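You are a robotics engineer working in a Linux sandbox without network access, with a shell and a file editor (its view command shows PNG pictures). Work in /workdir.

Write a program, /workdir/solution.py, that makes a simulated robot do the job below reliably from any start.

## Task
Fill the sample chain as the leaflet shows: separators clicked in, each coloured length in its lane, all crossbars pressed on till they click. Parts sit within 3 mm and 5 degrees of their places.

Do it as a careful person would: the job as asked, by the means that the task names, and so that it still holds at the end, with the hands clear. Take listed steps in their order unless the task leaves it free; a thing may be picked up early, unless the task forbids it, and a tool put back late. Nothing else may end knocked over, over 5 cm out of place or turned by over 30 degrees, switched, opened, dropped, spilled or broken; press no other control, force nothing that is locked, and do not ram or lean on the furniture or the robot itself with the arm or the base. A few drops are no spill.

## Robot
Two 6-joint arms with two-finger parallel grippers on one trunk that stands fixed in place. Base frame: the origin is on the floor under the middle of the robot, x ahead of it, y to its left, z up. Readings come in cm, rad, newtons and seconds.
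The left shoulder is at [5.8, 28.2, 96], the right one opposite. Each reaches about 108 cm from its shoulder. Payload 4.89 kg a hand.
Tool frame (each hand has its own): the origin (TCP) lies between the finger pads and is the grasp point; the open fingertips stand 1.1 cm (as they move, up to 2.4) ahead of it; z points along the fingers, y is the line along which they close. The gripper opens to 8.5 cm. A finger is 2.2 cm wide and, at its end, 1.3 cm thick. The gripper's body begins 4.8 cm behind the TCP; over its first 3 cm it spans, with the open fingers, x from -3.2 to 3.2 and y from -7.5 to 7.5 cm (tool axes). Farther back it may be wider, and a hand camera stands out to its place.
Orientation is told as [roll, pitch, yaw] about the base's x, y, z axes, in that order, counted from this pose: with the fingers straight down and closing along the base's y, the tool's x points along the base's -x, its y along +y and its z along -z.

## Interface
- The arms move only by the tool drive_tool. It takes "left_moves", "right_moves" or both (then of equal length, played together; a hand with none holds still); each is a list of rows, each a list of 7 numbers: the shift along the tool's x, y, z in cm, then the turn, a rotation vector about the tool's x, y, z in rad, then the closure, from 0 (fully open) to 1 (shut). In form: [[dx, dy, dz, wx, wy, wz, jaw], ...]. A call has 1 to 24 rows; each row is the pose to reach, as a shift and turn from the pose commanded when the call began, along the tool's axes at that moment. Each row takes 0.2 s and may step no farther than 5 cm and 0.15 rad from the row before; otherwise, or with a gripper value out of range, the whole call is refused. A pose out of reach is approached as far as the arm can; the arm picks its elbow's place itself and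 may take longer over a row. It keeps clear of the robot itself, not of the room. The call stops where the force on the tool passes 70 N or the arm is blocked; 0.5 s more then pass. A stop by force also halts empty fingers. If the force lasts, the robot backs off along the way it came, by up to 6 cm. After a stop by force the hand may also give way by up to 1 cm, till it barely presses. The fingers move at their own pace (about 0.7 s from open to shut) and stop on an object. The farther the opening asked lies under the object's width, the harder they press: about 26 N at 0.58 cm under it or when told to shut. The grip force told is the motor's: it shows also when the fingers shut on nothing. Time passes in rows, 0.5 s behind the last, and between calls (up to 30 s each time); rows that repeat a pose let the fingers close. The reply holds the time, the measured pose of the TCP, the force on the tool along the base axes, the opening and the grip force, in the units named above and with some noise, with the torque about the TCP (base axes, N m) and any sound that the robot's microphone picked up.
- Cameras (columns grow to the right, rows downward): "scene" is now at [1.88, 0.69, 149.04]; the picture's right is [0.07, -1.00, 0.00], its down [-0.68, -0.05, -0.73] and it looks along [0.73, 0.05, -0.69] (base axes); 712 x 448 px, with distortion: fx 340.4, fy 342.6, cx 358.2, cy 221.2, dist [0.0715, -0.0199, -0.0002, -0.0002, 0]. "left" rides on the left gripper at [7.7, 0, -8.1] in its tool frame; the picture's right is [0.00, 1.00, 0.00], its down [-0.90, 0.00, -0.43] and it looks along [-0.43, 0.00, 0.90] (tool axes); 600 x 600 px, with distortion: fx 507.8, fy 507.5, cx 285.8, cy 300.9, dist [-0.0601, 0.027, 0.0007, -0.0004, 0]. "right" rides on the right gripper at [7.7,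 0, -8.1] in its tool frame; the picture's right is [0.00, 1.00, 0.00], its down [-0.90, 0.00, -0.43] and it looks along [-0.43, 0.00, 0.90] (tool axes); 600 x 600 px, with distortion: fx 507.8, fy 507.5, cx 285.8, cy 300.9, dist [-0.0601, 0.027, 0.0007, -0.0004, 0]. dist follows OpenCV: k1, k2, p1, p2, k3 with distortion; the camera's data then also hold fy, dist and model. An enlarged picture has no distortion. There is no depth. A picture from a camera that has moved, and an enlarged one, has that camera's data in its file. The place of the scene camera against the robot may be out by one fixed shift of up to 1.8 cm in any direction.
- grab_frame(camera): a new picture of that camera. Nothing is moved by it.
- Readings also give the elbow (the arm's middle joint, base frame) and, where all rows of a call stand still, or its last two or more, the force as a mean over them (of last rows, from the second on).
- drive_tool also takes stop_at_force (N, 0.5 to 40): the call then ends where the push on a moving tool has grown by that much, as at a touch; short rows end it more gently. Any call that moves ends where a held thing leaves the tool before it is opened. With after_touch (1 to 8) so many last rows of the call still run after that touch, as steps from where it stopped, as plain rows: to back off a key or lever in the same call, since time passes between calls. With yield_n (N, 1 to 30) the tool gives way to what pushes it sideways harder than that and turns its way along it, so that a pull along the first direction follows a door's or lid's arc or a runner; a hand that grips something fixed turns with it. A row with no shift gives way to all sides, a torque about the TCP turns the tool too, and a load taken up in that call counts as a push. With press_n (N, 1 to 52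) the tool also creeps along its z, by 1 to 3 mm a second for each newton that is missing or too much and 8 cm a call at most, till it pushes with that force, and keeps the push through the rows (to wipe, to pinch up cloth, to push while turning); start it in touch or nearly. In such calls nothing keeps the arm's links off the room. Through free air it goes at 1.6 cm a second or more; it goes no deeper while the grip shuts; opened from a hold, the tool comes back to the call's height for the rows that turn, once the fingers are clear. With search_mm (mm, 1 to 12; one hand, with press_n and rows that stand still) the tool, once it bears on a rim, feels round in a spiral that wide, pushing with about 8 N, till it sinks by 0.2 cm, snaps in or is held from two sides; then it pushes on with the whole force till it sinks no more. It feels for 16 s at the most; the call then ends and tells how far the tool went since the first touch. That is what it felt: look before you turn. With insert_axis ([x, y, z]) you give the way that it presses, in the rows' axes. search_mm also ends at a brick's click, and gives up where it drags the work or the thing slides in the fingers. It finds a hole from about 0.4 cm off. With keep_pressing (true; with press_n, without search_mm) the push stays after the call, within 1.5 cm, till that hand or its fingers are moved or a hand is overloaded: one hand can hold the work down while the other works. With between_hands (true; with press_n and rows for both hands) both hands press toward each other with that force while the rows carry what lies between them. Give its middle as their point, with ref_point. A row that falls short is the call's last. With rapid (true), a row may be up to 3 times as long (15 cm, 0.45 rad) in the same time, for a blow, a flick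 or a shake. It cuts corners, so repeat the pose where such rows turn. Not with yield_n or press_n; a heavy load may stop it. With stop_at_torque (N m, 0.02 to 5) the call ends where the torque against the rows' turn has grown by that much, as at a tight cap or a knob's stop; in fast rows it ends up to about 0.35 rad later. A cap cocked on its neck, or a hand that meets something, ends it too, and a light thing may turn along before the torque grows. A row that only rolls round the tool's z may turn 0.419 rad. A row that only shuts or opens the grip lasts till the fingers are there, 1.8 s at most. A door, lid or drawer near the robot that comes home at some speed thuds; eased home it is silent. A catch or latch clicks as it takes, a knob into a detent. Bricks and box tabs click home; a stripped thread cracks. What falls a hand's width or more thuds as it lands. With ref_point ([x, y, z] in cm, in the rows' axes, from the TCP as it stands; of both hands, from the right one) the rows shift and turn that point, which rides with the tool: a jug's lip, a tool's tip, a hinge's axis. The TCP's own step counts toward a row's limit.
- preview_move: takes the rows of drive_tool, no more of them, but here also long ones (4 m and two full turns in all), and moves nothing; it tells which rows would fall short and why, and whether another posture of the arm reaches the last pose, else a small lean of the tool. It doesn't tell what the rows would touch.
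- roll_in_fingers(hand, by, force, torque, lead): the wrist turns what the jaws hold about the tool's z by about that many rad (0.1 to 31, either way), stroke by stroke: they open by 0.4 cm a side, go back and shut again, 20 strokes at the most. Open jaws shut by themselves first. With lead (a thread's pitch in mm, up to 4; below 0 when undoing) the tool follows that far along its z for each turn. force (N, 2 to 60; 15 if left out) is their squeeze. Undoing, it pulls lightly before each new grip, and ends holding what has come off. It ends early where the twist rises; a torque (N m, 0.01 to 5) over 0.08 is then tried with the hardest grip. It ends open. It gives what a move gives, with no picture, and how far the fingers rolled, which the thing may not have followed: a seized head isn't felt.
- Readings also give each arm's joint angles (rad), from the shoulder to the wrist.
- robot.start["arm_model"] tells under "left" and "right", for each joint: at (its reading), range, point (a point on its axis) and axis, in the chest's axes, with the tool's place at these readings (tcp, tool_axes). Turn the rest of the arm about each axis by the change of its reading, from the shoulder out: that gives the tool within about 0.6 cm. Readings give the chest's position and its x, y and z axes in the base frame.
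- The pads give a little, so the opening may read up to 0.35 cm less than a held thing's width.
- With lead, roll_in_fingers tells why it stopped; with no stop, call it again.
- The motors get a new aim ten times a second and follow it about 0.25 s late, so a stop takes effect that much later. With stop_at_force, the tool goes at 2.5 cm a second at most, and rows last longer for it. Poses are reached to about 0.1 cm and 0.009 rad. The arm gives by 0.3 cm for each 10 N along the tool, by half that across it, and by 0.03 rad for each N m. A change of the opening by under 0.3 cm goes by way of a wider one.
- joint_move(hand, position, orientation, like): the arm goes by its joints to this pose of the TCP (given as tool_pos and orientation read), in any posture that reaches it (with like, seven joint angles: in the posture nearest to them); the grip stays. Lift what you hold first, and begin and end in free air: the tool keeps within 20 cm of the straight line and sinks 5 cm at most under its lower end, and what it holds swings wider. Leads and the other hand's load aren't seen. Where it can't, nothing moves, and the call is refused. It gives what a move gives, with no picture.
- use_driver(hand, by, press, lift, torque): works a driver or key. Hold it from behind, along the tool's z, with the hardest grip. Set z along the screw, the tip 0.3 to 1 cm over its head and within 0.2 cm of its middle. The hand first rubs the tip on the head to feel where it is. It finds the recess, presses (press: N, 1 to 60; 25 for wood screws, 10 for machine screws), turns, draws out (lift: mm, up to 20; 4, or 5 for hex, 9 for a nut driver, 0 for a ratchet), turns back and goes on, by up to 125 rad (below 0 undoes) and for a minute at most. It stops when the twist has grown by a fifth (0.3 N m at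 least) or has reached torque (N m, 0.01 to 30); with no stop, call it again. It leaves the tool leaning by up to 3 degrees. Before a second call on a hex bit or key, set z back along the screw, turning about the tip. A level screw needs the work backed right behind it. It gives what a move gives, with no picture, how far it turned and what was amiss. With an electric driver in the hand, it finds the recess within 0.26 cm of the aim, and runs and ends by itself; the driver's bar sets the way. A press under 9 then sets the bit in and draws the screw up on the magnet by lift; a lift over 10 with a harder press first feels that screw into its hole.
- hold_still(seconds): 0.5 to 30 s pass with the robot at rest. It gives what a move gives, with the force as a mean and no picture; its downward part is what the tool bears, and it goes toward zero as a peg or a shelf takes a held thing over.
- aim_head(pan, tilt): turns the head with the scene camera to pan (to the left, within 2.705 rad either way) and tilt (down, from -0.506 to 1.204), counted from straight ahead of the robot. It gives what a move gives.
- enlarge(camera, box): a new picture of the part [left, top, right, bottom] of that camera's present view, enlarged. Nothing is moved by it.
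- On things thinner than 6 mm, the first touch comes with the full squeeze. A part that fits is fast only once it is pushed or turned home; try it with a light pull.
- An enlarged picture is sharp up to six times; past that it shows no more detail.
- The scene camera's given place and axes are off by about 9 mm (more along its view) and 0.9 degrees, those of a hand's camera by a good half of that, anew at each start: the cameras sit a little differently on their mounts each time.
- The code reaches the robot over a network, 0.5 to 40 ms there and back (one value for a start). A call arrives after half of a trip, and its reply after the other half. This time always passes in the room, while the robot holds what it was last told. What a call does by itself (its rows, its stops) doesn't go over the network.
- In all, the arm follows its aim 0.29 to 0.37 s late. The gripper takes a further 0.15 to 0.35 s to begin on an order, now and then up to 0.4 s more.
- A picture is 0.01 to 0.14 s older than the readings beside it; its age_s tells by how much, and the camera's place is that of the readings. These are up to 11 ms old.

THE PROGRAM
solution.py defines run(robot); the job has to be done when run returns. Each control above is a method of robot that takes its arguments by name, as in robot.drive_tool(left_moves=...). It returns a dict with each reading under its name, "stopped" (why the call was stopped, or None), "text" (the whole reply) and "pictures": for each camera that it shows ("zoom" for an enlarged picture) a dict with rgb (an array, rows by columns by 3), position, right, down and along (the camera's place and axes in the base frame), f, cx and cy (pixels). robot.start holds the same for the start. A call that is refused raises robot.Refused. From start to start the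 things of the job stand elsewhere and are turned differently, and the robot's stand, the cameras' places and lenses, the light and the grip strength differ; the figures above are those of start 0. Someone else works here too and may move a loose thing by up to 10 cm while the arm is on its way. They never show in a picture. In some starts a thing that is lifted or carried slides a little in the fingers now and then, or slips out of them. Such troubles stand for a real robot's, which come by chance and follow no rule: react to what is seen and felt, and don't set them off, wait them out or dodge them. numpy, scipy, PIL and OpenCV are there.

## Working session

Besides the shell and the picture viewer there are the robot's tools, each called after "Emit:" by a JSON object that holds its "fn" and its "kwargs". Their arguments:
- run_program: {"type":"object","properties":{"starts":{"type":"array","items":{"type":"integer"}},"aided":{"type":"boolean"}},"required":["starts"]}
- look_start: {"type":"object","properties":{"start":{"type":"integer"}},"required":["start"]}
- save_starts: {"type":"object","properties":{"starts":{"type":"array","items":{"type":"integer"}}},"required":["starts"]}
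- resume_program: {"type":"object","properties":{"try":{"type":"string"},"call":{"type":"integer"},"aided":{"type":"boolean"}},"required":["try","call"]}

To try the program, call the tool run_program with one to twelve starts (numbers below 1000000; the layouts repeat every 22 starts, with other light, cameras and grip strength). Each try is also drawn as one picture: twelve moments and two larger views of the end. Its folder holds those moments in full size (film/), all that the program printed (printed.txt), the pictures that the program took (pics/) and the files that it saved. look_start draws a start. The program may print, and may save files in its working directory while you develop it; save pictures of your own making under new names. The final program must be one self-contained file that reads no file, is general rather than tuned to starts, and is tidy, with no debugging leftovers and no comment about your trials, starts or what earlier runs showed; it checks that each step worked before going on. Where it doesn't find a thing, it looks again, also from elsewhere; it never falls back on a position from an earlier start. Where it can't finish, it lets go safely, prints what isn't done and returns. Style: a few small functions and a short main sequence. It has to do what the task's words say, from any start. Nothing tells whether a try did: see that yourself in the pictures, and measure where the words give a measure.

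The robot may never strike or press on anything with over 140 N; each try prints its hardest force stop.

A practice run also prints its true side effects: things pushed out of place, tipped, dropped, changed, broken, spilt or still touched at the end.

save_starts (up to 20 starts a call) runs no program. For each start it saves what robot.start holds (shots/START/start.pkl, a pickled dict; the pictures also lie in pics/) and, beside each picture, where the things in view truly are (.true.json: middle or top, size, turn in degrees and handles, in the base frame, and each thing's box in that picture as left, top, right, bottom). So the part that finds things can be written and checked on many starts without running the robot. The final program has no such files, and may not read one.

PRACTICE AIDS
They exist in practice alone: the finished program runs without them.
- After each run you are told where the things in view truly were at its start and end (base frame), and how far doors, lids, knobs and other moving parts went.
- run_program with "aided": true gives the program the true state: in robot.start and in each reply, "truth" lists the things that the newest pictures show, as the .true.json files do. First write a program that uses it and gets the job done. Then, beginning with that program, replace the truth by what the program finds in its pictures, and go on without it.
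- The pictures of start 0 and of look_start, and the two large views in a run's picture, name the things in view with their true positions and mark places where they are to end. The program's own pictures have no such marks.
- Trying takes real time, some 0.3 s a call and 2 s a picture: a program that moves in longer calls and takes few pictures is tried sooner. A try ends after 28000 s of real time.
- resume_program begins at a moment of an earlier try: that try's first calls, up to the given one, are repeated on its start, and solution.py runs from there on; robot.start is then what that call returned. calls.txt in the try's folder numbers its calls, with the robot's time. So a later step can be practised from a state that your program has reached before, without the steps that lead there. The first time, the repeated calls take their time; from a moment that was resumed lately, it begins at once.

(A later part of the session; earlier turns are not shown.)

```bash
cd /workdir; cat src/c_pictures.py src/d_arms.py
```

```text
# ---------------------------------------------------------------- pictures

HUES = {"orange": (20, 11), "yellow": (46, 14), "green": (120, 40), "blue": (218, 25)}


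def ramp(values, zero, one):
    return np.clip((values - zero) / (one - zero), 0, 1).astype(np.float32)


def likeness(picture, colour):
    """1 where the picture has this colour, 0 where it hasn't."""
    hue, saturation, value = cv2.split(cv2.cvtColor(picture, cv2.COLOR_RGB2HSV))
    if colour in HUES:
        middle, width = HUES[colour]
        return ramp(abs(hue - middle), width * 1.2, width * 0.8) * ramp(saturation, 0.3, 0.45) * ramp(value, 0.1, 0.2)
    plain = ramp(saturation * value, 0.24, 0.14)
    if colour == "dark":
        return plain * ramp(value, 0.62, 0.46)
    return plain * ramp(value, 0.08, 0.2) * (ramp(value, 0.8, 0.66) if colour == "grey" else 1)


class View:
    """An undistorted picture with the pose of its camera, and the hand if that shows in it."""

    def __init__(self, picture, eye, own=()):
        rgb = np.float32(picture["rgb"])
        self.grey = rgb.mean(2)
        self.colours = cv2.GaussianBlur(rgb, (0, 0), 0.8) / (np.percentile(rgb.max(2), 80) * eye.tint)
        self.f, self.centre = picture["f"], np.array([picture["cx"], picture["cy"]])
        axes = np.column_stack([picture["right"], picture["down"], picture["along"]])
        self.told = pose(picture["position"], Rotation.from_matrix(axes).as_matrix())
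        self.eye, self.own, self.likenesses = eye, list(own), {}

    @property
    def pose(self):
        return inverse(self.eye.chain) @ self.told @ self.eye.mount

    def project(self, points):
        q = apply(inverse(self.pose), points)
        return q[..., :2] / np.maximum(q[..., 2:], 1e-3) * self.f + self.centre

    def scale(self, points):
        """Pixels per cm at these points."""
        return self.f / np.linalg.norm(points - self.pose[:3, 3], axis=-1)

    def sample(self, image, points, outside=0.0):
        uv = self.project(points).astype(np.float32)
        flat = uv.reshape(-1, 2)
        flat = np.resize(flat, (-(-len(flat) // 512), 512, 2))
        got = cv2.remap(image, flat, None, cv2.INTER_LINEAR, borderValue=(outside,) * 4)
        count = uv.size // 2
        return got.reshape((-1,) + image.shape[2:])[:count].reshape(uv.shape[:-1] + image.shape[2:])

    def likeness(self, colour):
        if colour not in self.likenesses:
            self.likenesses[colour] = likeness(self.colours, colour)
        return self.likenesses[colour]

    def clear_of(self, things, points, colour=None):
        """1 where the picture shows neither the hand, nor things of that colour, nor any that may hide the points."""
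        mask, back = np.ones_like(self.grey), inverse(self.pose)
        for thing in [*things, *self.own]:
            sight = apply(inverse(thing.at), np.vstack([points, self.pose[:3, 3]]))
            for box in thing.kind.shape:
                behind = (sight < box[0]).all(0).any() or (sight > box[1]).all(0).any()
                corners = apply(thing.at, lattice(*(box + np.array([[-1], [1]]) * (0 if thing.kind.round else 0.2)).T))
                if apply(back, corners)[:, 2].min() > 1 and (thing.kind.colour == colour or not behind):
                    cv2.fillConvexPoly(mask, cv2.convexHull(np.int32(np.rint(self.project(corners)))), 0)
        return mask


class Eye:
    """A camera, with what has been learnt about its mount, its colour cast and the chain's place."""

    def __init__(self, robot, name, chain):
        self.robot, self.name, self.chain, self.mount = robot, name, chain, np.eye(4)
        self.lens, self.tint = robot.start["pictures"][name], np.ones(3, np.float32)

    def picture(self, told=None, points=None, own=()):
        """The whole view, or the part that holds the points (seen from the camera pose told)."""
        size = np.array(self.lens["rgb"].shape[1::-1], float)
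        low, high = np.zeros(2), size
        if points is not None:
            q = apply(inverse(inverse(self.chain) @ told @ self.mount), points)
            uv = q[:, :2] / np.maximum(q[:, 2:], 1.0) * self.lens["f"] + [self.lens["cx"], self.lens["cy"]]
            half = size / 2 * np.clip((np.ptp(uv, axis=0) / size).max(), 1 / 6, 1)
            middle = np.clip((uv.min(0) + uv.max(0)) / 2, half, size - half)
            low, high = middle - half, middle + half
        reply = self.robot.enlarge(camera=self.name, box=[int(round(c)) for c in (*low, *high)])
        return View(reply["pictures"]["zoom"], self, own)

    def balance(self, view):
        """Take the colour cast from the bare bench."""
        bench = view.colours[(view.likeness("pale") > 0.9) & (view.colours.max(2) > 0.75)]
        tint = np.median(bench, axis=0) * self.tint if len(bench) else self.tint
        self.tint = tint / tint.max()


def locate(kind, views, height, known=(), area=((-14, 33), (-66, 66))):
    """Yield the likeliest flat-lying poses of such a thing at that height, each with its score up to 1."""
    half = kind.size[:2] / 2
    cell = 0.3 if half[1] < 2 else 0.5
    rim = int(np.hypot(*half + 1.5) / cell)
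    grid = plane(*(np.arange(a - rim * cell, b + rim * cell, cell) for a, b in area), height)
    masks = [view.clear_of(known, lattice(*area, [height + 0.1]), kind.colour) for view in views]
    seen = sum(view.sample(mask, grid) for view, mask in zip(views, masks))
    alike = sum(view.sample(mask * view.likeness(kind.colour), grid) for view, mask in zip(views, masks))
    alike, unlike = np.array([alike, seen - alike]) / np.maximum(seen, 1)
    offsets, grid = plane(*[np.arange(-rim, rim + 1) * cell] * 2, 0), grid[rim:-rim, rim:-rim]
    best, yaws = np.zeros((2, *grid.shape[:2]), np.float32)
    for yaw in np.arange(0, np.pi, min(0.08, 0.5 / half[0])):
        outside = (abs(apply(spin(Z, -yaw), offsets)[..., :2]) - half).max(-1)
        inner, around = ramp(outside, 0, -cell), np.float32((outside > 0.5) & (outside < 1.3))
        score = (cv2.matchTemplate(alike, inner / inner.sum() - around / around.sum(), cv2.TM_CCORR)
                 - cv2.matchTemplate(unlike, inner / inner.sum() / 2, cv2.TM_CCORR))
        yaws[score > best] = yaw
        best = np.maximum(best, score)
    while best.max() > 0:
        cell = np.unravel_index(best.argmax(), best.shape)
        at = slide(grid[cell]) @ spin(Z, float(yaws[cell]))
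        yield float(best[cell]), at
        best[(abs(apply(inverse(at), grid)[..., :2]) < half + [1.5, 1.0]).all(-1)] = 0


def detail(view, place):
    """Points of the bench round that place, and the picture laid on them without its broad shades."""
    grid = place + plane(span(-22, 22, 0.1), span(-22, 22, 0.1), 1.2)
    patch = view.sample(view.colours.mean(2), grid, 1.0)
    return grid, patch - cv2.GaussianBlur(patch, (0, 0), 8)


def changes(view, place, before, explained):
    """Yield where a separator may have come since the earlier detail of this view, each with its score."""
    (grid, now), near = detail(view, place), np.ones((3, 3), np.uint8)
    change = ramp(np.maximum(now - cv2.dilate(before, near), cv2.erode(before, near) - now), 0.015, 0.06)
    mask = view.sample(view.clear_of(explained, [place - Z]), grid) * (grid[..., 0] > -15)
    score = 2 * cv2.GaussianBlur(change * cv2.erode(mask, near, iterations=4), (0, 0), 10)
    while score.max() > 0:
        cell = np.unravel_index(score.argmax(), score.shape)
        yield float(score[cell]), slide(grid[cell] - SEPARATOR.middle)
        score[np.linalg.norm(grid - grid[cell], axis=-1) < 3.0] = 0


def outline(kind, camera):
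    """Points on the edges that the camera sees (all in the thing's frame), their normals, and which are contour."""
    if kind.round:
        length, radius, _ = kind.shape[0, 1]
        facing = unit(camera * [0, 1, 1])
        across = np.cross(facing, X)
        sides = lattice(span(-length, length, 0.5), [-radius, radius], [0])
        ends = lattice([-length, length], span(-0.25, 0.25, 0.05) * radius, [radius])
        ends[:, 2] *= np.sign(length - np.sign(ends[:, 0]) * camera[0])
        points = np.vstack([sides, ends]) @ [X, across, facing]
        tangents = np.repeat([X, across], [len(sides), len(ends)], axis=0)
        outward, faces = points * [0, 1, 1], np.ones(len(points))
        outward[len(sides):] = points[len(sides):] * X
    else:
        points, tangents, first, second = kind.edges
        outward, faces = first + second, sum(dot(face, camera - points) > 0 for face in (first, second))
    normals = unit(np.cross(tangents, points - camera))
    normals *= np.sign(dot(normals, outward))[:, None]
    return points[faces > 0], normals[faces > 0], faces[faces > 0] == 1


def edges_near(thing, view, reach, mask):
    """For each point of the outline: how far outward the picture has an edge, and how clear that is."""
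    points, normals, contour = outline(thing.kind, apply(inverse(thing.at), view.pose[:3, 3]))
    used = (view.sample(mask, apply(thing.at, points)) > 0.9) & (contour | (reach < 0.25))
    points, normals, contour = points[used], normals[used], contour[used]
    if not used.any():
        return points, normals, np.zeros(0), np.zeros(0), np.zeros(0)
    offsets = np.linspace(-reach, reach, 31)
    pixel = max(1.2 / float(view.scale(thing.place)), reach / 20)

    def along(image, by):
        return view.sample(image, apply(thing.at, points[:, None] + (offsets[:, None] + by) * normals[:, None]))

    strength = np.linalg.norm(along(view.colours, pixel) - along(view.colours, -pixel), axis=-1)
    strength *= along(mask, 2 * pixel) * along(mask, -2 * pixel)
    if thing.kind.colour != "pale":
        inner, outer = (along(view.likeness(thing.kind.colour), side * pixel) for side in (-2.5, 2.5))
        strength *= np.where(contour[:, None], np.clip(inner - outer, 0.2, 1), inner * outer)
    best = (strength * np.exp(-(offsets / reach) ** 2)).argmax(1)
    peak = strength * (abs(np.arange(31) - best[:, None]) <= 2)
    trust = np.where(normals @ thing.at[2, :3] < -0.25, 0.2, 1)
    return points, normals, peak ** 2 @ offsets / (dot(peak, peak) + 1e-9), ramp(peak.max(1), 0.02, 0.12), trust


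def coloured_share(thing, views, masks):
    """How much of the thing's place in the pictures has its colour."""
    core = apply(thing.at, thing.kind.core)
    shown = np.array([view.sample(mask, core) for view, mask in zip(views, masks)])
    return np.sum(shown * [view.sample(view.likeness(thing.kind.colour), core) for view in views]) / (shown.sum() + 1)


def fit(thing, views, freedom, reach=1.0, others=()):
    """Move the thing till its outline lies on edges in the pictures; returns the share that does.

    The columns of freedom are the steps, in the thing's frame, by which it may well be off.
    """
    start = thing.at
    masks = [view.clear_of(others, thing.points * [1, 1, 0] + Z * thing.points[:, 2].max()) for view in views]
    finest = max(0.12, 2.5 / min(float(view.scale(thing.place)) for view in views))
    for reach in np.maximum(reach * np.array([1, 1, 0.6, 0.35, 0.22, 0.15, 0]), finest):
        found = [edges_near(thing, view, reach, mask) for view, mask in zip(views, masks)]
        points, normals, gaps, clear, trust = map(np.concatenate, zip(*found))
        rows, change = np.hstack([normals, np.cross(points, normals)]), np.zeros(6)
        prior = reach ** 2 * inverse(freedom @ freedom.T)
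        for _ in range(5):
            weighted = rows.T * clear * trust / (1 + (4 * (gaps - rows @ change) / reach) ** 2)
            change = np.linalg.solve(weighted @ rows + prior, weighted @ gaps - prior @ step_of(inverse(start) @ thing.at))
        thing.at = thing.at @ step(change)
    support = (clear * trust) @ (abs(gaps - rows @ change) < finest / 2) / max(trust.sum(), 30)
    return float(support * ramp(coloured_share(thing, views, masks), 0.4, 0.8))


# ---------------------------------------------------------------- arms

def aimed(target, distance, heading, slant, roll=0.0):
    """The tool pose whose camera faces the target along the heading, slanted from straight down."""
    camera = slide(target) @ spin(Z, heading) @ spin(Y, -slant) @ FINGERS_DOWN @ spin(Z, np.pi / 2 + roll)
    return camera @ slide(Z, -distance) @ inverse(CAMERA)


def backed(tool, by):
    """The tool drawn back from a grip: as nearly upward as the fingers' plane allows."""
    return slide(unit(Z - tool[2, 1] * tool[:3, 1]), by) @ tool


class Arm:
    """One arm with its gripper and its camera."""

    OFFSET, WRIST, HAND, REACH = 13.4, 10.0, 24.2, 80.8

    def __init__(self, robot, name, chain, readings, tried):
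        self.robot, self.name, self.readings, self.tried = robot, name, readings, tried
        self.side = 1 if name == "left" else -1
        self.eye = Eye(robot, name, chain)
        self.opening, self.load = FULL_OPENING, None
        self.foot = np.add(robot.start["chest position"], [6.0, 42.0 * self.side, 0.0])

    def reading(self, key):
        return np.array(self.readings[f"{self.name}_{key}"], float)

    @property
    def pose(self):
        turned = pose(self.reading("tool_pos"), Rotation.from_euler("xyz", self.reading("orientation")).as_matrix())
        return inverse(self.eye.chain) @ turned @ FINGERS_DOWN

    @property
    def base(self):
        return apply(inverse(self.eye.chain), self.foot)

    def wrist(self, place, z):
        """How far the arm is stretched, and the tool's x axis at zero roll of the wrist."""
        centre = place - self.HAND * z - self.base
        aside = np.arcsin(np.minimum(1.0, self.OFFSET / np.hypot(centre[..., 0], centre[..., 1])))
        heading = np.arctan2(centre[..., 1], centre[..., 0]) + self.side * aside
        ahead = np.stack([np.cos(heading), np.sin(heading), 0 * heading], -1)
        link = unit(np.cross(z, np.cross(Z, ahead)))
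        joint = centre - self.WRIST * link
        return np.hypot(dot(joint, ahead), joint[..., 2]), -link

    def posture(self, tool):
        stretch, x = self.wrist(tool[..., :3, 3], tool[..., :3, 2])
        return stretch, np.arctan2(dot(x, tool[..., :3, 1]), dot(x, tool[..., :3, 0]))

    def strain(self, tool):
        """How awkward the pose is for the arm; inf if it is out of reach."""
        stretch, roll = self.posture(tool)
        lean = np.arccos(np.clip(-tool[..., 2, 2], -1, 1))
        cost = 3 * lean ** 2 + 0.15 * np.maximum(stretch - self.REACH + 4, 0) + 0.03 * roll ** 2
        return np.where((stretch > 35) & (stretch < self.REACH) & (abs(roll) < 2.9) & (lean < 1.2), cost, np.inf)

    def between(self, a, b, share):
        """The pose on the way from a to b, with the wrist kept within its range."""
        place = a[:3, 3] + share * (b[:3, 3] - a[:3, 3])
        if angle_between(a, b) < 0.5 and abs(self.posture(a)[1] - self.posture(b)[1]) < 1.5:
            return pose(place, (a @ spin(step_of(inverse(a) @ b)[3:], share))[:3, :3])
        z = unit(a[:3, 2] + share * (b[:3, 2] - a[:3, 2]))
        roll = (1 - share) * self.posture(a)[1] + share * self.posture(b)[1]
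        x = apply(spin(z, -roll), self.wrist(place, z)[1])
        return pose(place, np.column_stack([x, np.cross(z, x), z]))

    def path(self, a, b, pace):
        """Poses from a to b in steps that a row may take."""
        least = max(np.linalg.norm(b[:3, 3] - a[:3, 3]) / pace, angle_between(a, b) / 0.12, 1)
        for count in itertools.count(int(np.ceil(least))):
            poses = np.array([self.between(a, b, k / count) for k in range(count + 1)])
            if angle_between(poses[1:], poses[:-1]).max() < 0.12:
                return list(poses[1:])

    def drive(self, poses, **options):
        """Play the poses as rows; returns why the arm stopped, if it did."""
        start = inverse(self.pose)
        rows = [[*step_of(start @ p).tolist(), 1 - self.opening / FULL_OPENING] for p in poses]
        self.readings.update(heard=None)
        try:
            self.readings.update(self.robot.drive_tool(**{f"{self.name}_moves": rows}, **options))
        except self.robot.Refused as refusal:
            raise Failed(f"a move was refused: {refusal}") from None
        lost = self.load and ("left the tool" in (self.readings["stopped"] or "") or not self.holds(self.load))
        if lost and not self.clicked:
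            name, self.load = self.load.kind.name, None
            raise Failed(f"the {name} slipped out")
        return self.readings["stopped"]

    @property
    def clicked(self):
        return "snap" in str(self.readings["heard"])

    def holds(self, load):
        return -0.5 < self.reading("grip_width") - load.width < 0.15

    def take(self, kind, at):
        """Note that the part at that pose sits midway between the fingers."""
        held = inverse(self.pose) @ at
        self.load = Thing(kind, slide(Y, -apply(held, kind.middle)[1]) @ held)

    def grip(self, kind, at):
        self.set_fingers(0.0)
        if not self.holds(Thing(kind, inverse(self.pose) @ at)):
            raise Failed(f"the fingers missed the {kind.name}")
        self.take(kind, at)

    def reluctance(self, tools):
        """The cost of doing once more what has come to nothing at these places."""
        return 3.0 * sum(np.linalg.norm(tools[:, :3, 3] - place, axis=1) < 1.0 for place in self.tried)

    def move(self, *goals, pace=4.0, **options):
        """Go through the goals in turn; returns why the arm stopped, if it did."""
        poses = [self.pose]
        for goal in goals:
            poses += self.path(poses[-1], goal, pace)
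        for chunk in np.array_split(np.array(poses[1:]), -(-(len(poses) - 1) // 20)):
            if self.drive(chunk, **options):
                return self.readings["stopped"]
        return None

    def short_of(self, goal):
        return np.linalg.norm(self.pose[:3, 3] - goal[:3, 3])

    def settle(self, goal):
        """Take out what a long move leaves over."""
        for _ in range(3):
            if self.short_of(goal) > 0.035 or angle_between(self.pose, goal) > 0.006:
                self.move(goal)

    def reach_to(self, goal, slack=0.1):
        """Go there gently; nothing may be in the way before the last bit."""
        if self.move(goal, pace=0.5, stop_at_force=4) and self.short_of(goal) > slack:
            raise Failed("something is in the hand's way")

    def set_fingers(self, opening):
        self.opening = opening
        self.drive([self.pose] * 2)

    def raised(self, tool):
        """The pose, lifted as far as hand and load need to pass over everything."""
        points = hand(self.load.width if self.load else self.opening).points
        points = np.vstack([points, self.load.points]) if self.load else points
        return lifted(tool, max(0.0, SAFE_Z - apply(tool, points)[:, 2].min()))

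    def rise(self):
        start = lifted(self.pose, 2.0) if self.load else backed(self.pose, 2.0)
        self.move(start, self.raised(start), pace=1.2)

    def go(self, goal):
        """Travel to the goal, or to right above it if it lies low."""
        start = self.raised(self.pose)
        way = [self.raised(p) for p in self.path(start, self.raised(goal), 3.6)]
        if self.move(start, *way, way[-1]) or self.short_of(way[-1]) > 2.0:
            raise Failed(f"the {self.name} arm did not get there")

    def park(self):
        rest = inverse(self.eye.chain) @ slide(self.foot + [42, 20 * self.side, 8]) @ FINGERS_DOWN
        if self.short_of(rest) > 2.0:
            self.go(rest)

    def look(self, points=None):
        own = Thing(hand(round(float(self.reading("grip_width")), 1)), self.pose)
        return self.eye.picture(self.eye.chain @ self.pose @ CAMERA, points, [own])

    def look_at(self, target, sight, distance, relief, width=40):
        """A picture of the target from as near that direction as the arm can come."""
        self.opening = FULL_OPENING
        tools = aimed(target, distance, *lattice(span(0, 6.0, 0.26), span(0, 0.9, 0.15), span(0, 5.8, 0.52)).T)
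        cost = (8 * np.linalg.norm((tools @ CAMERA)[:, :3, 2] - sight, axis=1) + self.strain(tools)
                + 0.4 * abs(self.posture(tools)[1] - self.posture(self.pose)[1]))
        for tool in tools[np.argsort(cost)[:np.isfinite(cost).sum()]]:
            if relief.gap(apply(tool, hand(FULL_OPENING).points), 1.5) > 2.0:
                self.go(tool)
                return self.look(target + lattice(*[(-width / 2, width / 2)] * 2, [0]))
        raise Failed(f"the {self.name} camera can't see that place")
```

```bash
cd /workdir; cat src/e_chain.py src/f_parts.py src/g_plan.py
```

```text
# ---------------------------------------------------------------- finding the chain

def chain_offset(view, reach, angles):
    """The shift and turn on the bench that lay the chain's black ladder on the picture."""
    walls = lattice([-5.4, 5.4], span(-14, 14, 1.4), [2.0, 3.2, 4.3])
    rungs = lattice(span(-4, 4, 1), LINKS, [FLOOR_Z])
    gaps = lattice(span(-2, 4, 1), [-14, -8.4, -2.8, 2.8, 8.4, 14], [1.0])
    around = np.vstack([lattice([-9.5, 11], span(-15, 15, 1.5), [0]), lattice(span(-6, 6, 1.5), [-18, 18], [1])])
    dark = cv2.GaussianBlur(view.likeness("dark"), (0, 0), 0.25 * float(view.scale(np.zeros(3))))
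    best = np.zeros(3)
    for spacing, width, turns in ((max(0.4, reach / 30), reach, angles), (0.2, 1.0, span(-0.04, 0.04, 0.02))):
        shifts = best * [1, 1, 0] + lattice(span(-width, width, spacing), span(-width, width, spacing), [0])
        tried = []
        for angle in best[2] + np.asarray(turns):
            score = sum(weight * view.sample(dark, shifts[:, None] + apply(spin(Z, angle), part), 0.3).mean(1)
                        for weight, part in ((1, walls), (0.7, rungs), (-0.8, gaps), (-0.6, around)))
            tried.append((score.max(), *shifts[score.argmax(), :2], angle))
        top, *best = max(tried)
        best = np.array(best)
    return top, slide(best * [1, 1, 0]) @ spin(Z, best[2])


def find_screw(view, near, reach):
    """The pixel of the hexagon socket of the screw near that point, or None."""
    cell, rim = 0.04, 10
    offsets = np.arange(-int(reach / cell) - rim, int(reach / cell) + rim + 1) * cell
    points = near + plane(offsets, offsets, 0)
    patch = view.sample(view.grey, points)
    radius = np.hypot(*np.mgrid[-rim:rim + 1, -rim:rim + 1]) * cell
    head, mask = cv2.GaussianBlur(np.float32(radius > 0.2), (0, 0), 1), np.float32(radius < 0.35)
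    kernel = (head - head[mask > 0].mean()) * mask
    contrast = cv2.matchTemplate(patch, kernel / (kernel ** 2).sum(), cv2.TM_CCORR)
    match = np.nan_to_num(cv2.matchTemplate(patch, head, cv2.TM_CCOEFF_NORMED, mask=mask), posinf=0, neginf=0)
    match *= np.clip(contrast / 40, 0, 1)
    i, j = np.add(np.unravel_index(match[1:-1, 1:-1].argmax(), np.subtract(match.shape, 2)), 1)
    if match[i, j] < 0.75:
        return None
    peak = [(a - c) / (2 * (a - 2 * b + c) - 1e-9) for a, b, c in (match[i - 1:i + 2, j], match[i, j - 1:j + 2])]
    return view.project(points[i + rim, j + rim] + cell * np.clip([*peak, 0], -1, 1))


def sightings(view, offset, reach):
    found = [(view, screw, find_screw(view, apply(offset, screw), reach)) for screw in SCREWS]
    return [item for item in found if item[2] is not None]


def adjust(eye, seen, chain_doubt, mount_doubt):
    """Fit the camera's mount and the chain's place to the screws seen; returns their errors."""
    chain, mount = eye.chain, step_of(eye.mount)

    def errors(x):
        eye.mount, eye.chain = step(x[:6]), chain @ step([*x[6:9], 0, 0, x[9]])
        misses = [(view.project(screw) - uv) / view.scale(screw) for view, screw, uv in seen]
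        return np.r_[0.02 * x[:6] / mount_doubt, 0.02 * x[6:] / chain_doubt, np.ravel(misses)]

    x = least_squares(errors, np.r_[mount, np.zeros(4)], loss="soft_l1", f_scale=0.04).x
    return np.linalg.norm(errors(x)[10:].reshape(-1, 2), axis=1)


def calibrate(arm):
    """Look at the chain's screws from all round, which gives the camera's mount and the chain's place."""
    doubts = np.array([5, 5, 2, 0.3]), np.array([0.8, 0.8, 0.8, 0.01, 0.01, 0.01])
    views, seen = [], []
    for distance, heading, slant in ((36, 1.6, 0.1), (30, 2.5, -0.35), (29, 1.6, 0.6), (33, 0, 0.55),
                                     (30, -1.5, 0.65), (31, -1.0, 0.2)):
        tools = slide(unit(arm.base * [1, 1, 0]), span(0, 15, 1)) @ aimed(2 * Z, distance, arm.side * heading, slant)
        for tool in tools[np.isfinite(arm.strain(tools))][:1]:
            arm.go(tool)
            views.append(arm.look())
            arm.eye.balance(views[-1])
            _, offset = chain_offset(views[-1], 3.0 if seen else 6.0, [0.0] if seen else span(-0.15, 0.15, 0.05))
            if not seen:
                arm.eye.chain, offset = arm.eye.chain @ offset, np.eye(4)
            seen += sightings(views[-1], offset, 0.8)
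            adjust(arm.eye, seen, *doubts)
    for reach in (0.4, 0.2):
        seen = [item for view in views for item in sightings(view, np.eye(4), reach)]
        misses = adjust(arm.eye, seen, *doubts)
    if len(seen) < 14 or np.median(misses) > 0.08:
        raise Failed("the chain's screws were not found")


def calibrate_head(view, chain):
    """Fit the scene camera's mount to the chain's place as the hands have found it."""
    eye = view.eye
    seen = sightings(view, chain_offset(view, 2.0, [0.0])[1], 0.8)
    eye.mount, eye.chain = inverse(view.told) @ chain @ inverse(eye.chain) @ view.told @ eye.mount, chain
    if len(seen) >= 4:
        adjust(eye, seen, np.full(4, 1e-3), np.array([1, 1, 1.5, 0.015, 0.015, 0.015]))


# ---------------------------------------------------------------- measuring things

FREE = np.diag([2, 2, 2, 0.05, 0.3, 0.3])
TUMBLED = np.diag([1, 1, 1, 0.4, 0.4, 0.4])
IN_HAND = np.diag([0.5, 0.1, 0.3, 0.002, 0.1, 0.005])


def level(at):
    """The freedom of a thing at that pose to slide and turn on what it lies on."""
    return np.kron(np.eye(2), at[:3, :3].T) @ np.diag([2, 2, 0.01, 0.001, 0.001, 0.3])


def best_fit(kind, guesses, views, freedom, others, reach=1.0):
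    """The support and pose of the best fit from these poses."""
    things = [Thing(kind, at) for at in guesses]
    supports = [fit(thing, views, freedom, reach, others) for thing in things]
    return max(supports), things[np.argmax(supports)].at


def on_ray(at, view, height):
    """The pose moved along the camera's line of sight to that height."""
    ray = at[:3, 3] - view.pose[:3, 3]
    return slide(ray, (height - at[2, 3]) / ray[2]) @ at


def grooves(at, view):
    """How strongly the three grooves of a crossbar's top show on this face."""
    face = view.sample(view.grey, apply(at, plane(span(-3.6, 3.6, 0.1), span(-0.66, 0.66, 0.02), 0)), np.nan)
    ridges = face - cv2.blur(face, (9, 1))
    return float(np.std(np.median(np.nan_to_num(ridges / (face + 10)), axis=0)))


def levelled(at):
    """The pose turned about its x axis till its y axis is level and its z axis looks up."""
    across = unit(np.cross(Z, at[:3, 0]))
    return pose(at[:3, 3], np.column_stack([at[:3, 0], across, np.cross(at[:3, 0], across)]))


def footing(kind):
    """The part's skin, a little shrunk so that what only stands beside it doesn't count."""
    return kind.middle + (kind.points - kind.middle) * [0.97, 0.3 if kind.round else 0.88, 0.97]


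def rested(part, relief):
    """The pose in which the part would come to rest if it were let down where it is."""
    face = upper_face(part)[0]
    top = part.at @ face
    pitch, roll = lattice(span(-0.36, 0.36, 0.012), [0] if part.kind.round else span(-0.45, 0.45, 0.09)).T
    poses = slide(top[:3, 3]) @ spin(Z, np.arctan2(top[1, 0], top[0, 0])) @ spin(Y, pitch) @ spin(X, roll) @ inverse(face)
    gaps = relief.gap(apply(poses, footing(part.kind)), 0)
    best = np.argmax(gaps - 0.01 * part.kind.size.max() * abs(pitch) - 0.05 * abs(roll))
    return lifted(poses[best], -gaps[best])


def grounded(part, support, views, others):
    """The part's support and pose, resting on known things if the pictures allow that; none if it is inside the chain."""
    low = rested(part, Relief(others))
    low_support, low = best_fit(part.kind, [low], views, level(low), others, 0.4)
    alike = abs(low[2, 3] - part.place[2]) < 0.7 and not on_edge(part)
    if low_support > support - 0.15 * alike:
        return low_support, low
    return support * (Relief(FIXED).gap(apply(part.at, footing(part.kind)), 0) > -0.5), part.at


def right_way_up(at, views):
    """A crossbar's pose, turned over if its upper face shows no grooves."""
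    upright, turned = sorted((at, at @ slide(Z, -0.6) @ spin(X, np.pi)), key=lambda p: -p[2, 2])
    plain = np.median([grooves(upright, view) for view in views]) < 0.018
    return turned if upright[2, 2] > 0.7 and plain else upright


def measure_long(kind, near, flat, views, others):
    """Fit a crossbar or a length at any height and slope."""
    heights, slope = ((0.8, 2.2, 3.8, 5.6), 0.1) if kind.round else ((1.1, 2.2, 3.5, 4.9), 0.2)
    guesses = [on_ray(flat, views[0], z) @ spin(Y, pitch) for z in heights for pitch in (0, -slope, slope)]
    if kind is BAR:
        guesses += [on_ray(flat, views[0], z) @ spin(X, roll) for z in (1.2, 2.3) for roll in (-1.15, 1.15)]
    support, at = best_fit(kind, [near, *guesses], views, FREE, others)
    return grounded(Thing(kind, levelled(at) if kind.round else right_way_up(at, views)), support, views, others)


def edge_maps(view, tolerance):
    """For each of eight directions: how clear an edge across it the picture has within so many pixels."""
    du, dv = (cv2.Sobel(view.colours.mean(2), -1, *order, scale=1 / 8) for order in ((1, 0), (0, 1)))
    clear, angle = ramp(np.hypot(du, dv), 0.008, 0.03), np.arctan2(dv, du)
    disc = cv2.getStructuringElement(cv2.MORPH_ELLIPSE, (2 * round(tolerance) + 1,) * 2)
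    return np.array([cv2.dilate(clear * np.cos(angle - k * np.pi / 8) ** 8, disc) for k in range(8)])


def separator_guesses(place, views, others):
    """The poses over that place of the bench in which a separator's outline lies best on edges in the pictures."""
    tumbles = np.vstack([spin(Y, [1.3, 1.64, 1.9]), spin(X, span(0, np.pi, np.pi / 4))])
    poses = (slide(place) @ spin(Z, np.arange(24) * np.pi / 12)[:, None] @ tumbles).reshape(-1, 4, 4)
    poses = poses @ slide(-SEPARATOR.middle)
    poses = lifted(poses, -apply(poses, SEPARATOR.points)[..., 2].min(1))
    shifts = lattice(span(-2.2, 2.2, 0.2), span(-2.2, 2.2, 0.2), [0, 0.5, 1.0, 1.6])
    scores = np.zeros((len(poses), len(shifts)))
    for view in views:
        mask = np.pad(view.clear_of(others, place + shifts + 2.2 * Z)[1:-1, 1:-1], 1)
        worth, flat = (edge_maps(view, 0.12 * float(view.scale(place))) - 0.5) * mask, [1, mask.shape[1]]
        offsets = np.int32(np.rint(view.project(place + shifts) - view.project(place)) @ flat)
        for at, score in zip(poses, scores):
            points, normals, _ = (each[::3] for each in outline(SEPARATOR, apply(inverse(at), view.pose[:3, 3])))
            pixels, outer = view.project(apply(at, points)), view.project(apply(at, points + 0.1 * normals))
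            directions = np.rint(np.arctan2(*(outer - pixels).T[::-1]) * 8 / np.pi) % 8
            score += worth.take(offsets[:, None] + np.int32(np.rint(pixels) @ flat + directions * mask.size), mode="clip").sum(1)
    return [slide(shifts[scores[k].argmax()]) @ poses[k] for k in np.argsort(-scores.max(1))[:6]]


def measure_separator(near, views, others):
    guesses = separator_guesses(apply(near, SEPARATOR.middle) * [1, 1, 0], views, others)
    support, at = best_fit(SEPARATOR, guesses, views, TUMBLED, others, 0.4)
    gap = Relief(others).gap(apply(at, footing(SEPARATOR)), 0)
    return 0.75 * support * (-0.75 < gap < 0.45), lifted(at, -gap * (abs(gap) < 0.25))


def measure(thing, views, others):
    """The support and pose of a thing near its known place, from a view from above and slanting ones."""
    kind, near = thing.kind, thing.at
    if kind is SEPARATOR:
        return measure_separator(near, views, others)
    _, flat = next(locate(kind, views[:1], near[2, 3], others, [(c - 7, c + 7) for c in thing.place[:2]]), (0, near))
    if kind.depths:
        return measure_long(kind, near, flat, views, others)
    return best_fit(kind, [near, flat], views, level(flat), others)


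# ---------------------------------------------------------------- planning grips

Plan = namedtuple("Plan", "cost arm tool held opening goal", defaults=[None] * 5)
NO_PLAN = Plan(np.inf)
CLEARANCE = 0.08
TOO_DEAR = 12.0

# The spare opening, the room kept round the hand, and what that costs.
STYLES = ((1.4, 0.4, 0.0), (0.9, 0.2, 0.4), (0.5, 0.1, 1.0))


def cheapest(plans):
    return min(plans, key=lambda plan: plan.cost, default=NO_PLAN)


def pinch(width, tilt, depth):
    """Tool poses over a face: tilted, the fingertips that deep past it, and the pads' touch centred on its origin."""
    tools = spin(Y, tilt) @ FINGERS_DOWN
    pad = apply(tools, lattice(span(-1.1, 1.1, 0.1), [0], fingertip(width) - span(0, 2, 0.1)))
    top = pad[..., 2].min(-1) + depth
    touch = pad[..., 2] < top[:, None]
    return slide(X, -dot(pad[..., 0], touch) / touch.sum(-1)) @ slide(Z, -top) @ tools


def placing(arm, load, goals, relief, clearance=CLEARANCE):
    """The cost and the goal of the best place to let go of a part so held."""
    tools = goals @ inverse(load.at)
    cost = arm.strain(tools) + 0.6 * (goals[:, 2, 3] - goals[:, 2, 3].min())
    points = np.vstack([hand(load.width).points, hand(round(load.width + 0.6, 1)).points])
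    for k in np.argsort(cost)[:np.isfinite(cost).sum()]:
        if relief.gap(apply(tools[k], points), 0.2) > clearance:
            return cost[k], goals[k]
    return np.inf, None


def grips_on(kind, face, half, shares, tilts):
    """Tool poses in the part's frame that pinch it across this face, how deep the pads get hold of it, and a cost."""
    alongs = np.unique(np.round(np.multiply(shares, half[0] * 2)) / 2)
    along, _, depth = lattice(alongs, tilts, kind.depths).T
    grips = (face @ slide(X, alongs)[:, None] @ pinch(2 * half[1], *lattice(tilts, kind.depths).T)).reshape(-1, 4, 4)
    flanks = apply(inverse(face), kind.points)
    bite = depth
    for flank in (flanks[side * flanks[:, 1] > half[1] - 0.2] for side in (-1, 1)):
        points = apply(inverse(grips) @ face, flank)
        touched = (points[..., 2] < fingertip(2 * half[1])) & (abs(points[..., 0]) < 1.1)
        bite = np.minimum(bite, depth + np.where(touched, flank[:, 2], -np.inf).max(1))
    return grips, bite, 0.04 * along ** 2 + 1.2 * np.log(kind.depths[0] / np.maximum(bite, 0.01))


def plan_pinch(arm, thing, goals, relief, face, half, shares, tilts, least_bite):
    """The best way to take the part to one of the goals, pinched across this face."""
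    kind, width = thing.kind, round(2 * half[1], 1)
    grips, bite, cost = grips_on(kind, face, half, shares, tilts)
    n, flip, roll = lattice(range(len(grips)), [0, np.pi], span(-0.6, 0.6, 0.2) if kind.round else [-0.2, 0, 0.2]).T
    grips, bite, cost = grips[n.astype(int)] @ spin(Z, flip), bite[n.astype(int)], cost[n.astype(int)]
    axis = face @ slide(Z, -half[2])
    tools = thing.at @ axis @ spin(X, roll) @ inverse(axis) @ grips
    cost += arm.strain(tools) + abs(roll) * (0.5 if kind.round else 3) + arm.reluctance(tools)
    cost[bite - (0 if kind.round else abs(roll) * half[1]) < least_bite] = np.inf
    least = cost + np.min([arm.strain(goal @ grips) for goal in goals], axis=0)
    best = NO_PLAN
    for spare, room, price in STYLES:
        opening = round(width + spare, 1)
        for batch in np.array_split(np.argsort(least), len(least) // 100 + 1):
            batch = batch[price + least[batch] < min(best.cost - 0.3, TOO_DEAR)]
            batch = batch[relief.gap(apply(tools[batch], hand(opening).points), room) > CLEARANCE]
            for k in batch[relief.gap(apply(tools[batch], hand(round(width + 0.1, 1)).points), 0) > CLEARANCE][:25]:
                extra, goal = placing(arm, Thing(kind, inverse(grips[k])), goals, relief)
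                if goal is not None:
                    extra += 0.02 * half[0] * abs(arm.posture(tools[k])[1] - arm.posture(goal @ grips[k])[1])
                    best = cheapest([best, Plan(price + cost[k] + extra, arm, tools[k], inverse(grips[k]), opening, goal)])
    return best


def plan_grip(arms, thing, goals, relief, shares=span(-0.8, 0.8, 0.1), tilts=span(-0.8, 0.8, 0.2), least_bite=0.2):
    """The best way for one of the arms to take the part, at these shares of its half length, to one of the goals."""
    face, half = upper_face(thing)
    if not len(goals) or relief.gap(apply(thing.at @ face, lattice(span(-half[0], half[0], 0.4), [0], [0])), 0) < -0.8:
        return NO_PLAN
    ways = [(face, half)]
    if thing.kind is SEPARATOR and not upright(thing):
        ways.append((face @ spin(Z, np.pi / 2), half[[1, 0, 2]]))
    tilts = [tilt for tilt in tilts if abs(tilt) < 0.5 or not thing.kind.round]
    return cheapest(plan_pinch(arm, thing, goals, relief, *way, shares, tilts, least_bite) for arm in arms for way in ways)


def free_spots(thing, relief):
    """Poses of the part, with the same face up, on bare bench with room all round; the handiest first."""
    kind, attitude = thing.kind, pose(axes=upper_face(thing)[0][:3, :3].T)
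    x, y, yaw = lattice(span(-11, 25, 2), span(-60, 60, 2), np.arange(4) * np.pi / 2).T
    corners = skin(kind.shape, 2.0)
    spots = slide(X, x) @ slide(Y, y) @ spin(Z, yaw) @ lifted(attitude, -apply(attitude, corners)[:, 2].min())
    points = apply(spots, corners) * [1, 1, 0]
    inside = (points[..., 0].min(1) > (-6 if kind.round else -12.5)) & (abs(points[..., 1]).max(1) < 64)
    order = np.argsort(np.hypot(2 * x, y) + 6 * np.maximum(-4 - x, 0))
    return spots[order][((relief.gap(points, 2.2) >= 0) & inside)[order]]


def plan_drag(arm, point, travel, relief):
    """How to set the shut fingertips on that point so that they can travel that way."""
    yaw, lean, x, y = lattice(np.arange(12) * np.pi / 6, [0, -0.35, 0.35, -0.7, 0.7], *[span(-1.2, 1.2, 0.3)] * 2).T
    tools = (slide(point) @ slide(X, x) @ slide(Y, y) @ spin(Z, yaw) @ spin(Y, lean) @ FINGERS_DOWN
             @ slide(X, 1.1 * np.sign(lean)) @ slide(Z, -fingertip(0)))
    cost = arm.strain(tools) + x ** 2 + y ** 2 + abs(lean) + arm.reluctance(tools) / 3
    cost[(lean != 0) & (np.hypot(x, y) > 0.35)] = np.inf
    for batch in np.array_split(np.argsort(cost)[:np.isfinite(cost).sum()], 12):
        for share in (0, 1, 0.5):
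            batch = batch[relief.gap(apply(slide(travel, share) @ tools[batch], hand(0.0).points), 0.1) > CLEARANCE]
        for k in batch[:1]:
            return Plan(cost[k], arm, tools[k], goal=slide(travel) @ tools[k])
    return NO_PLAN
```

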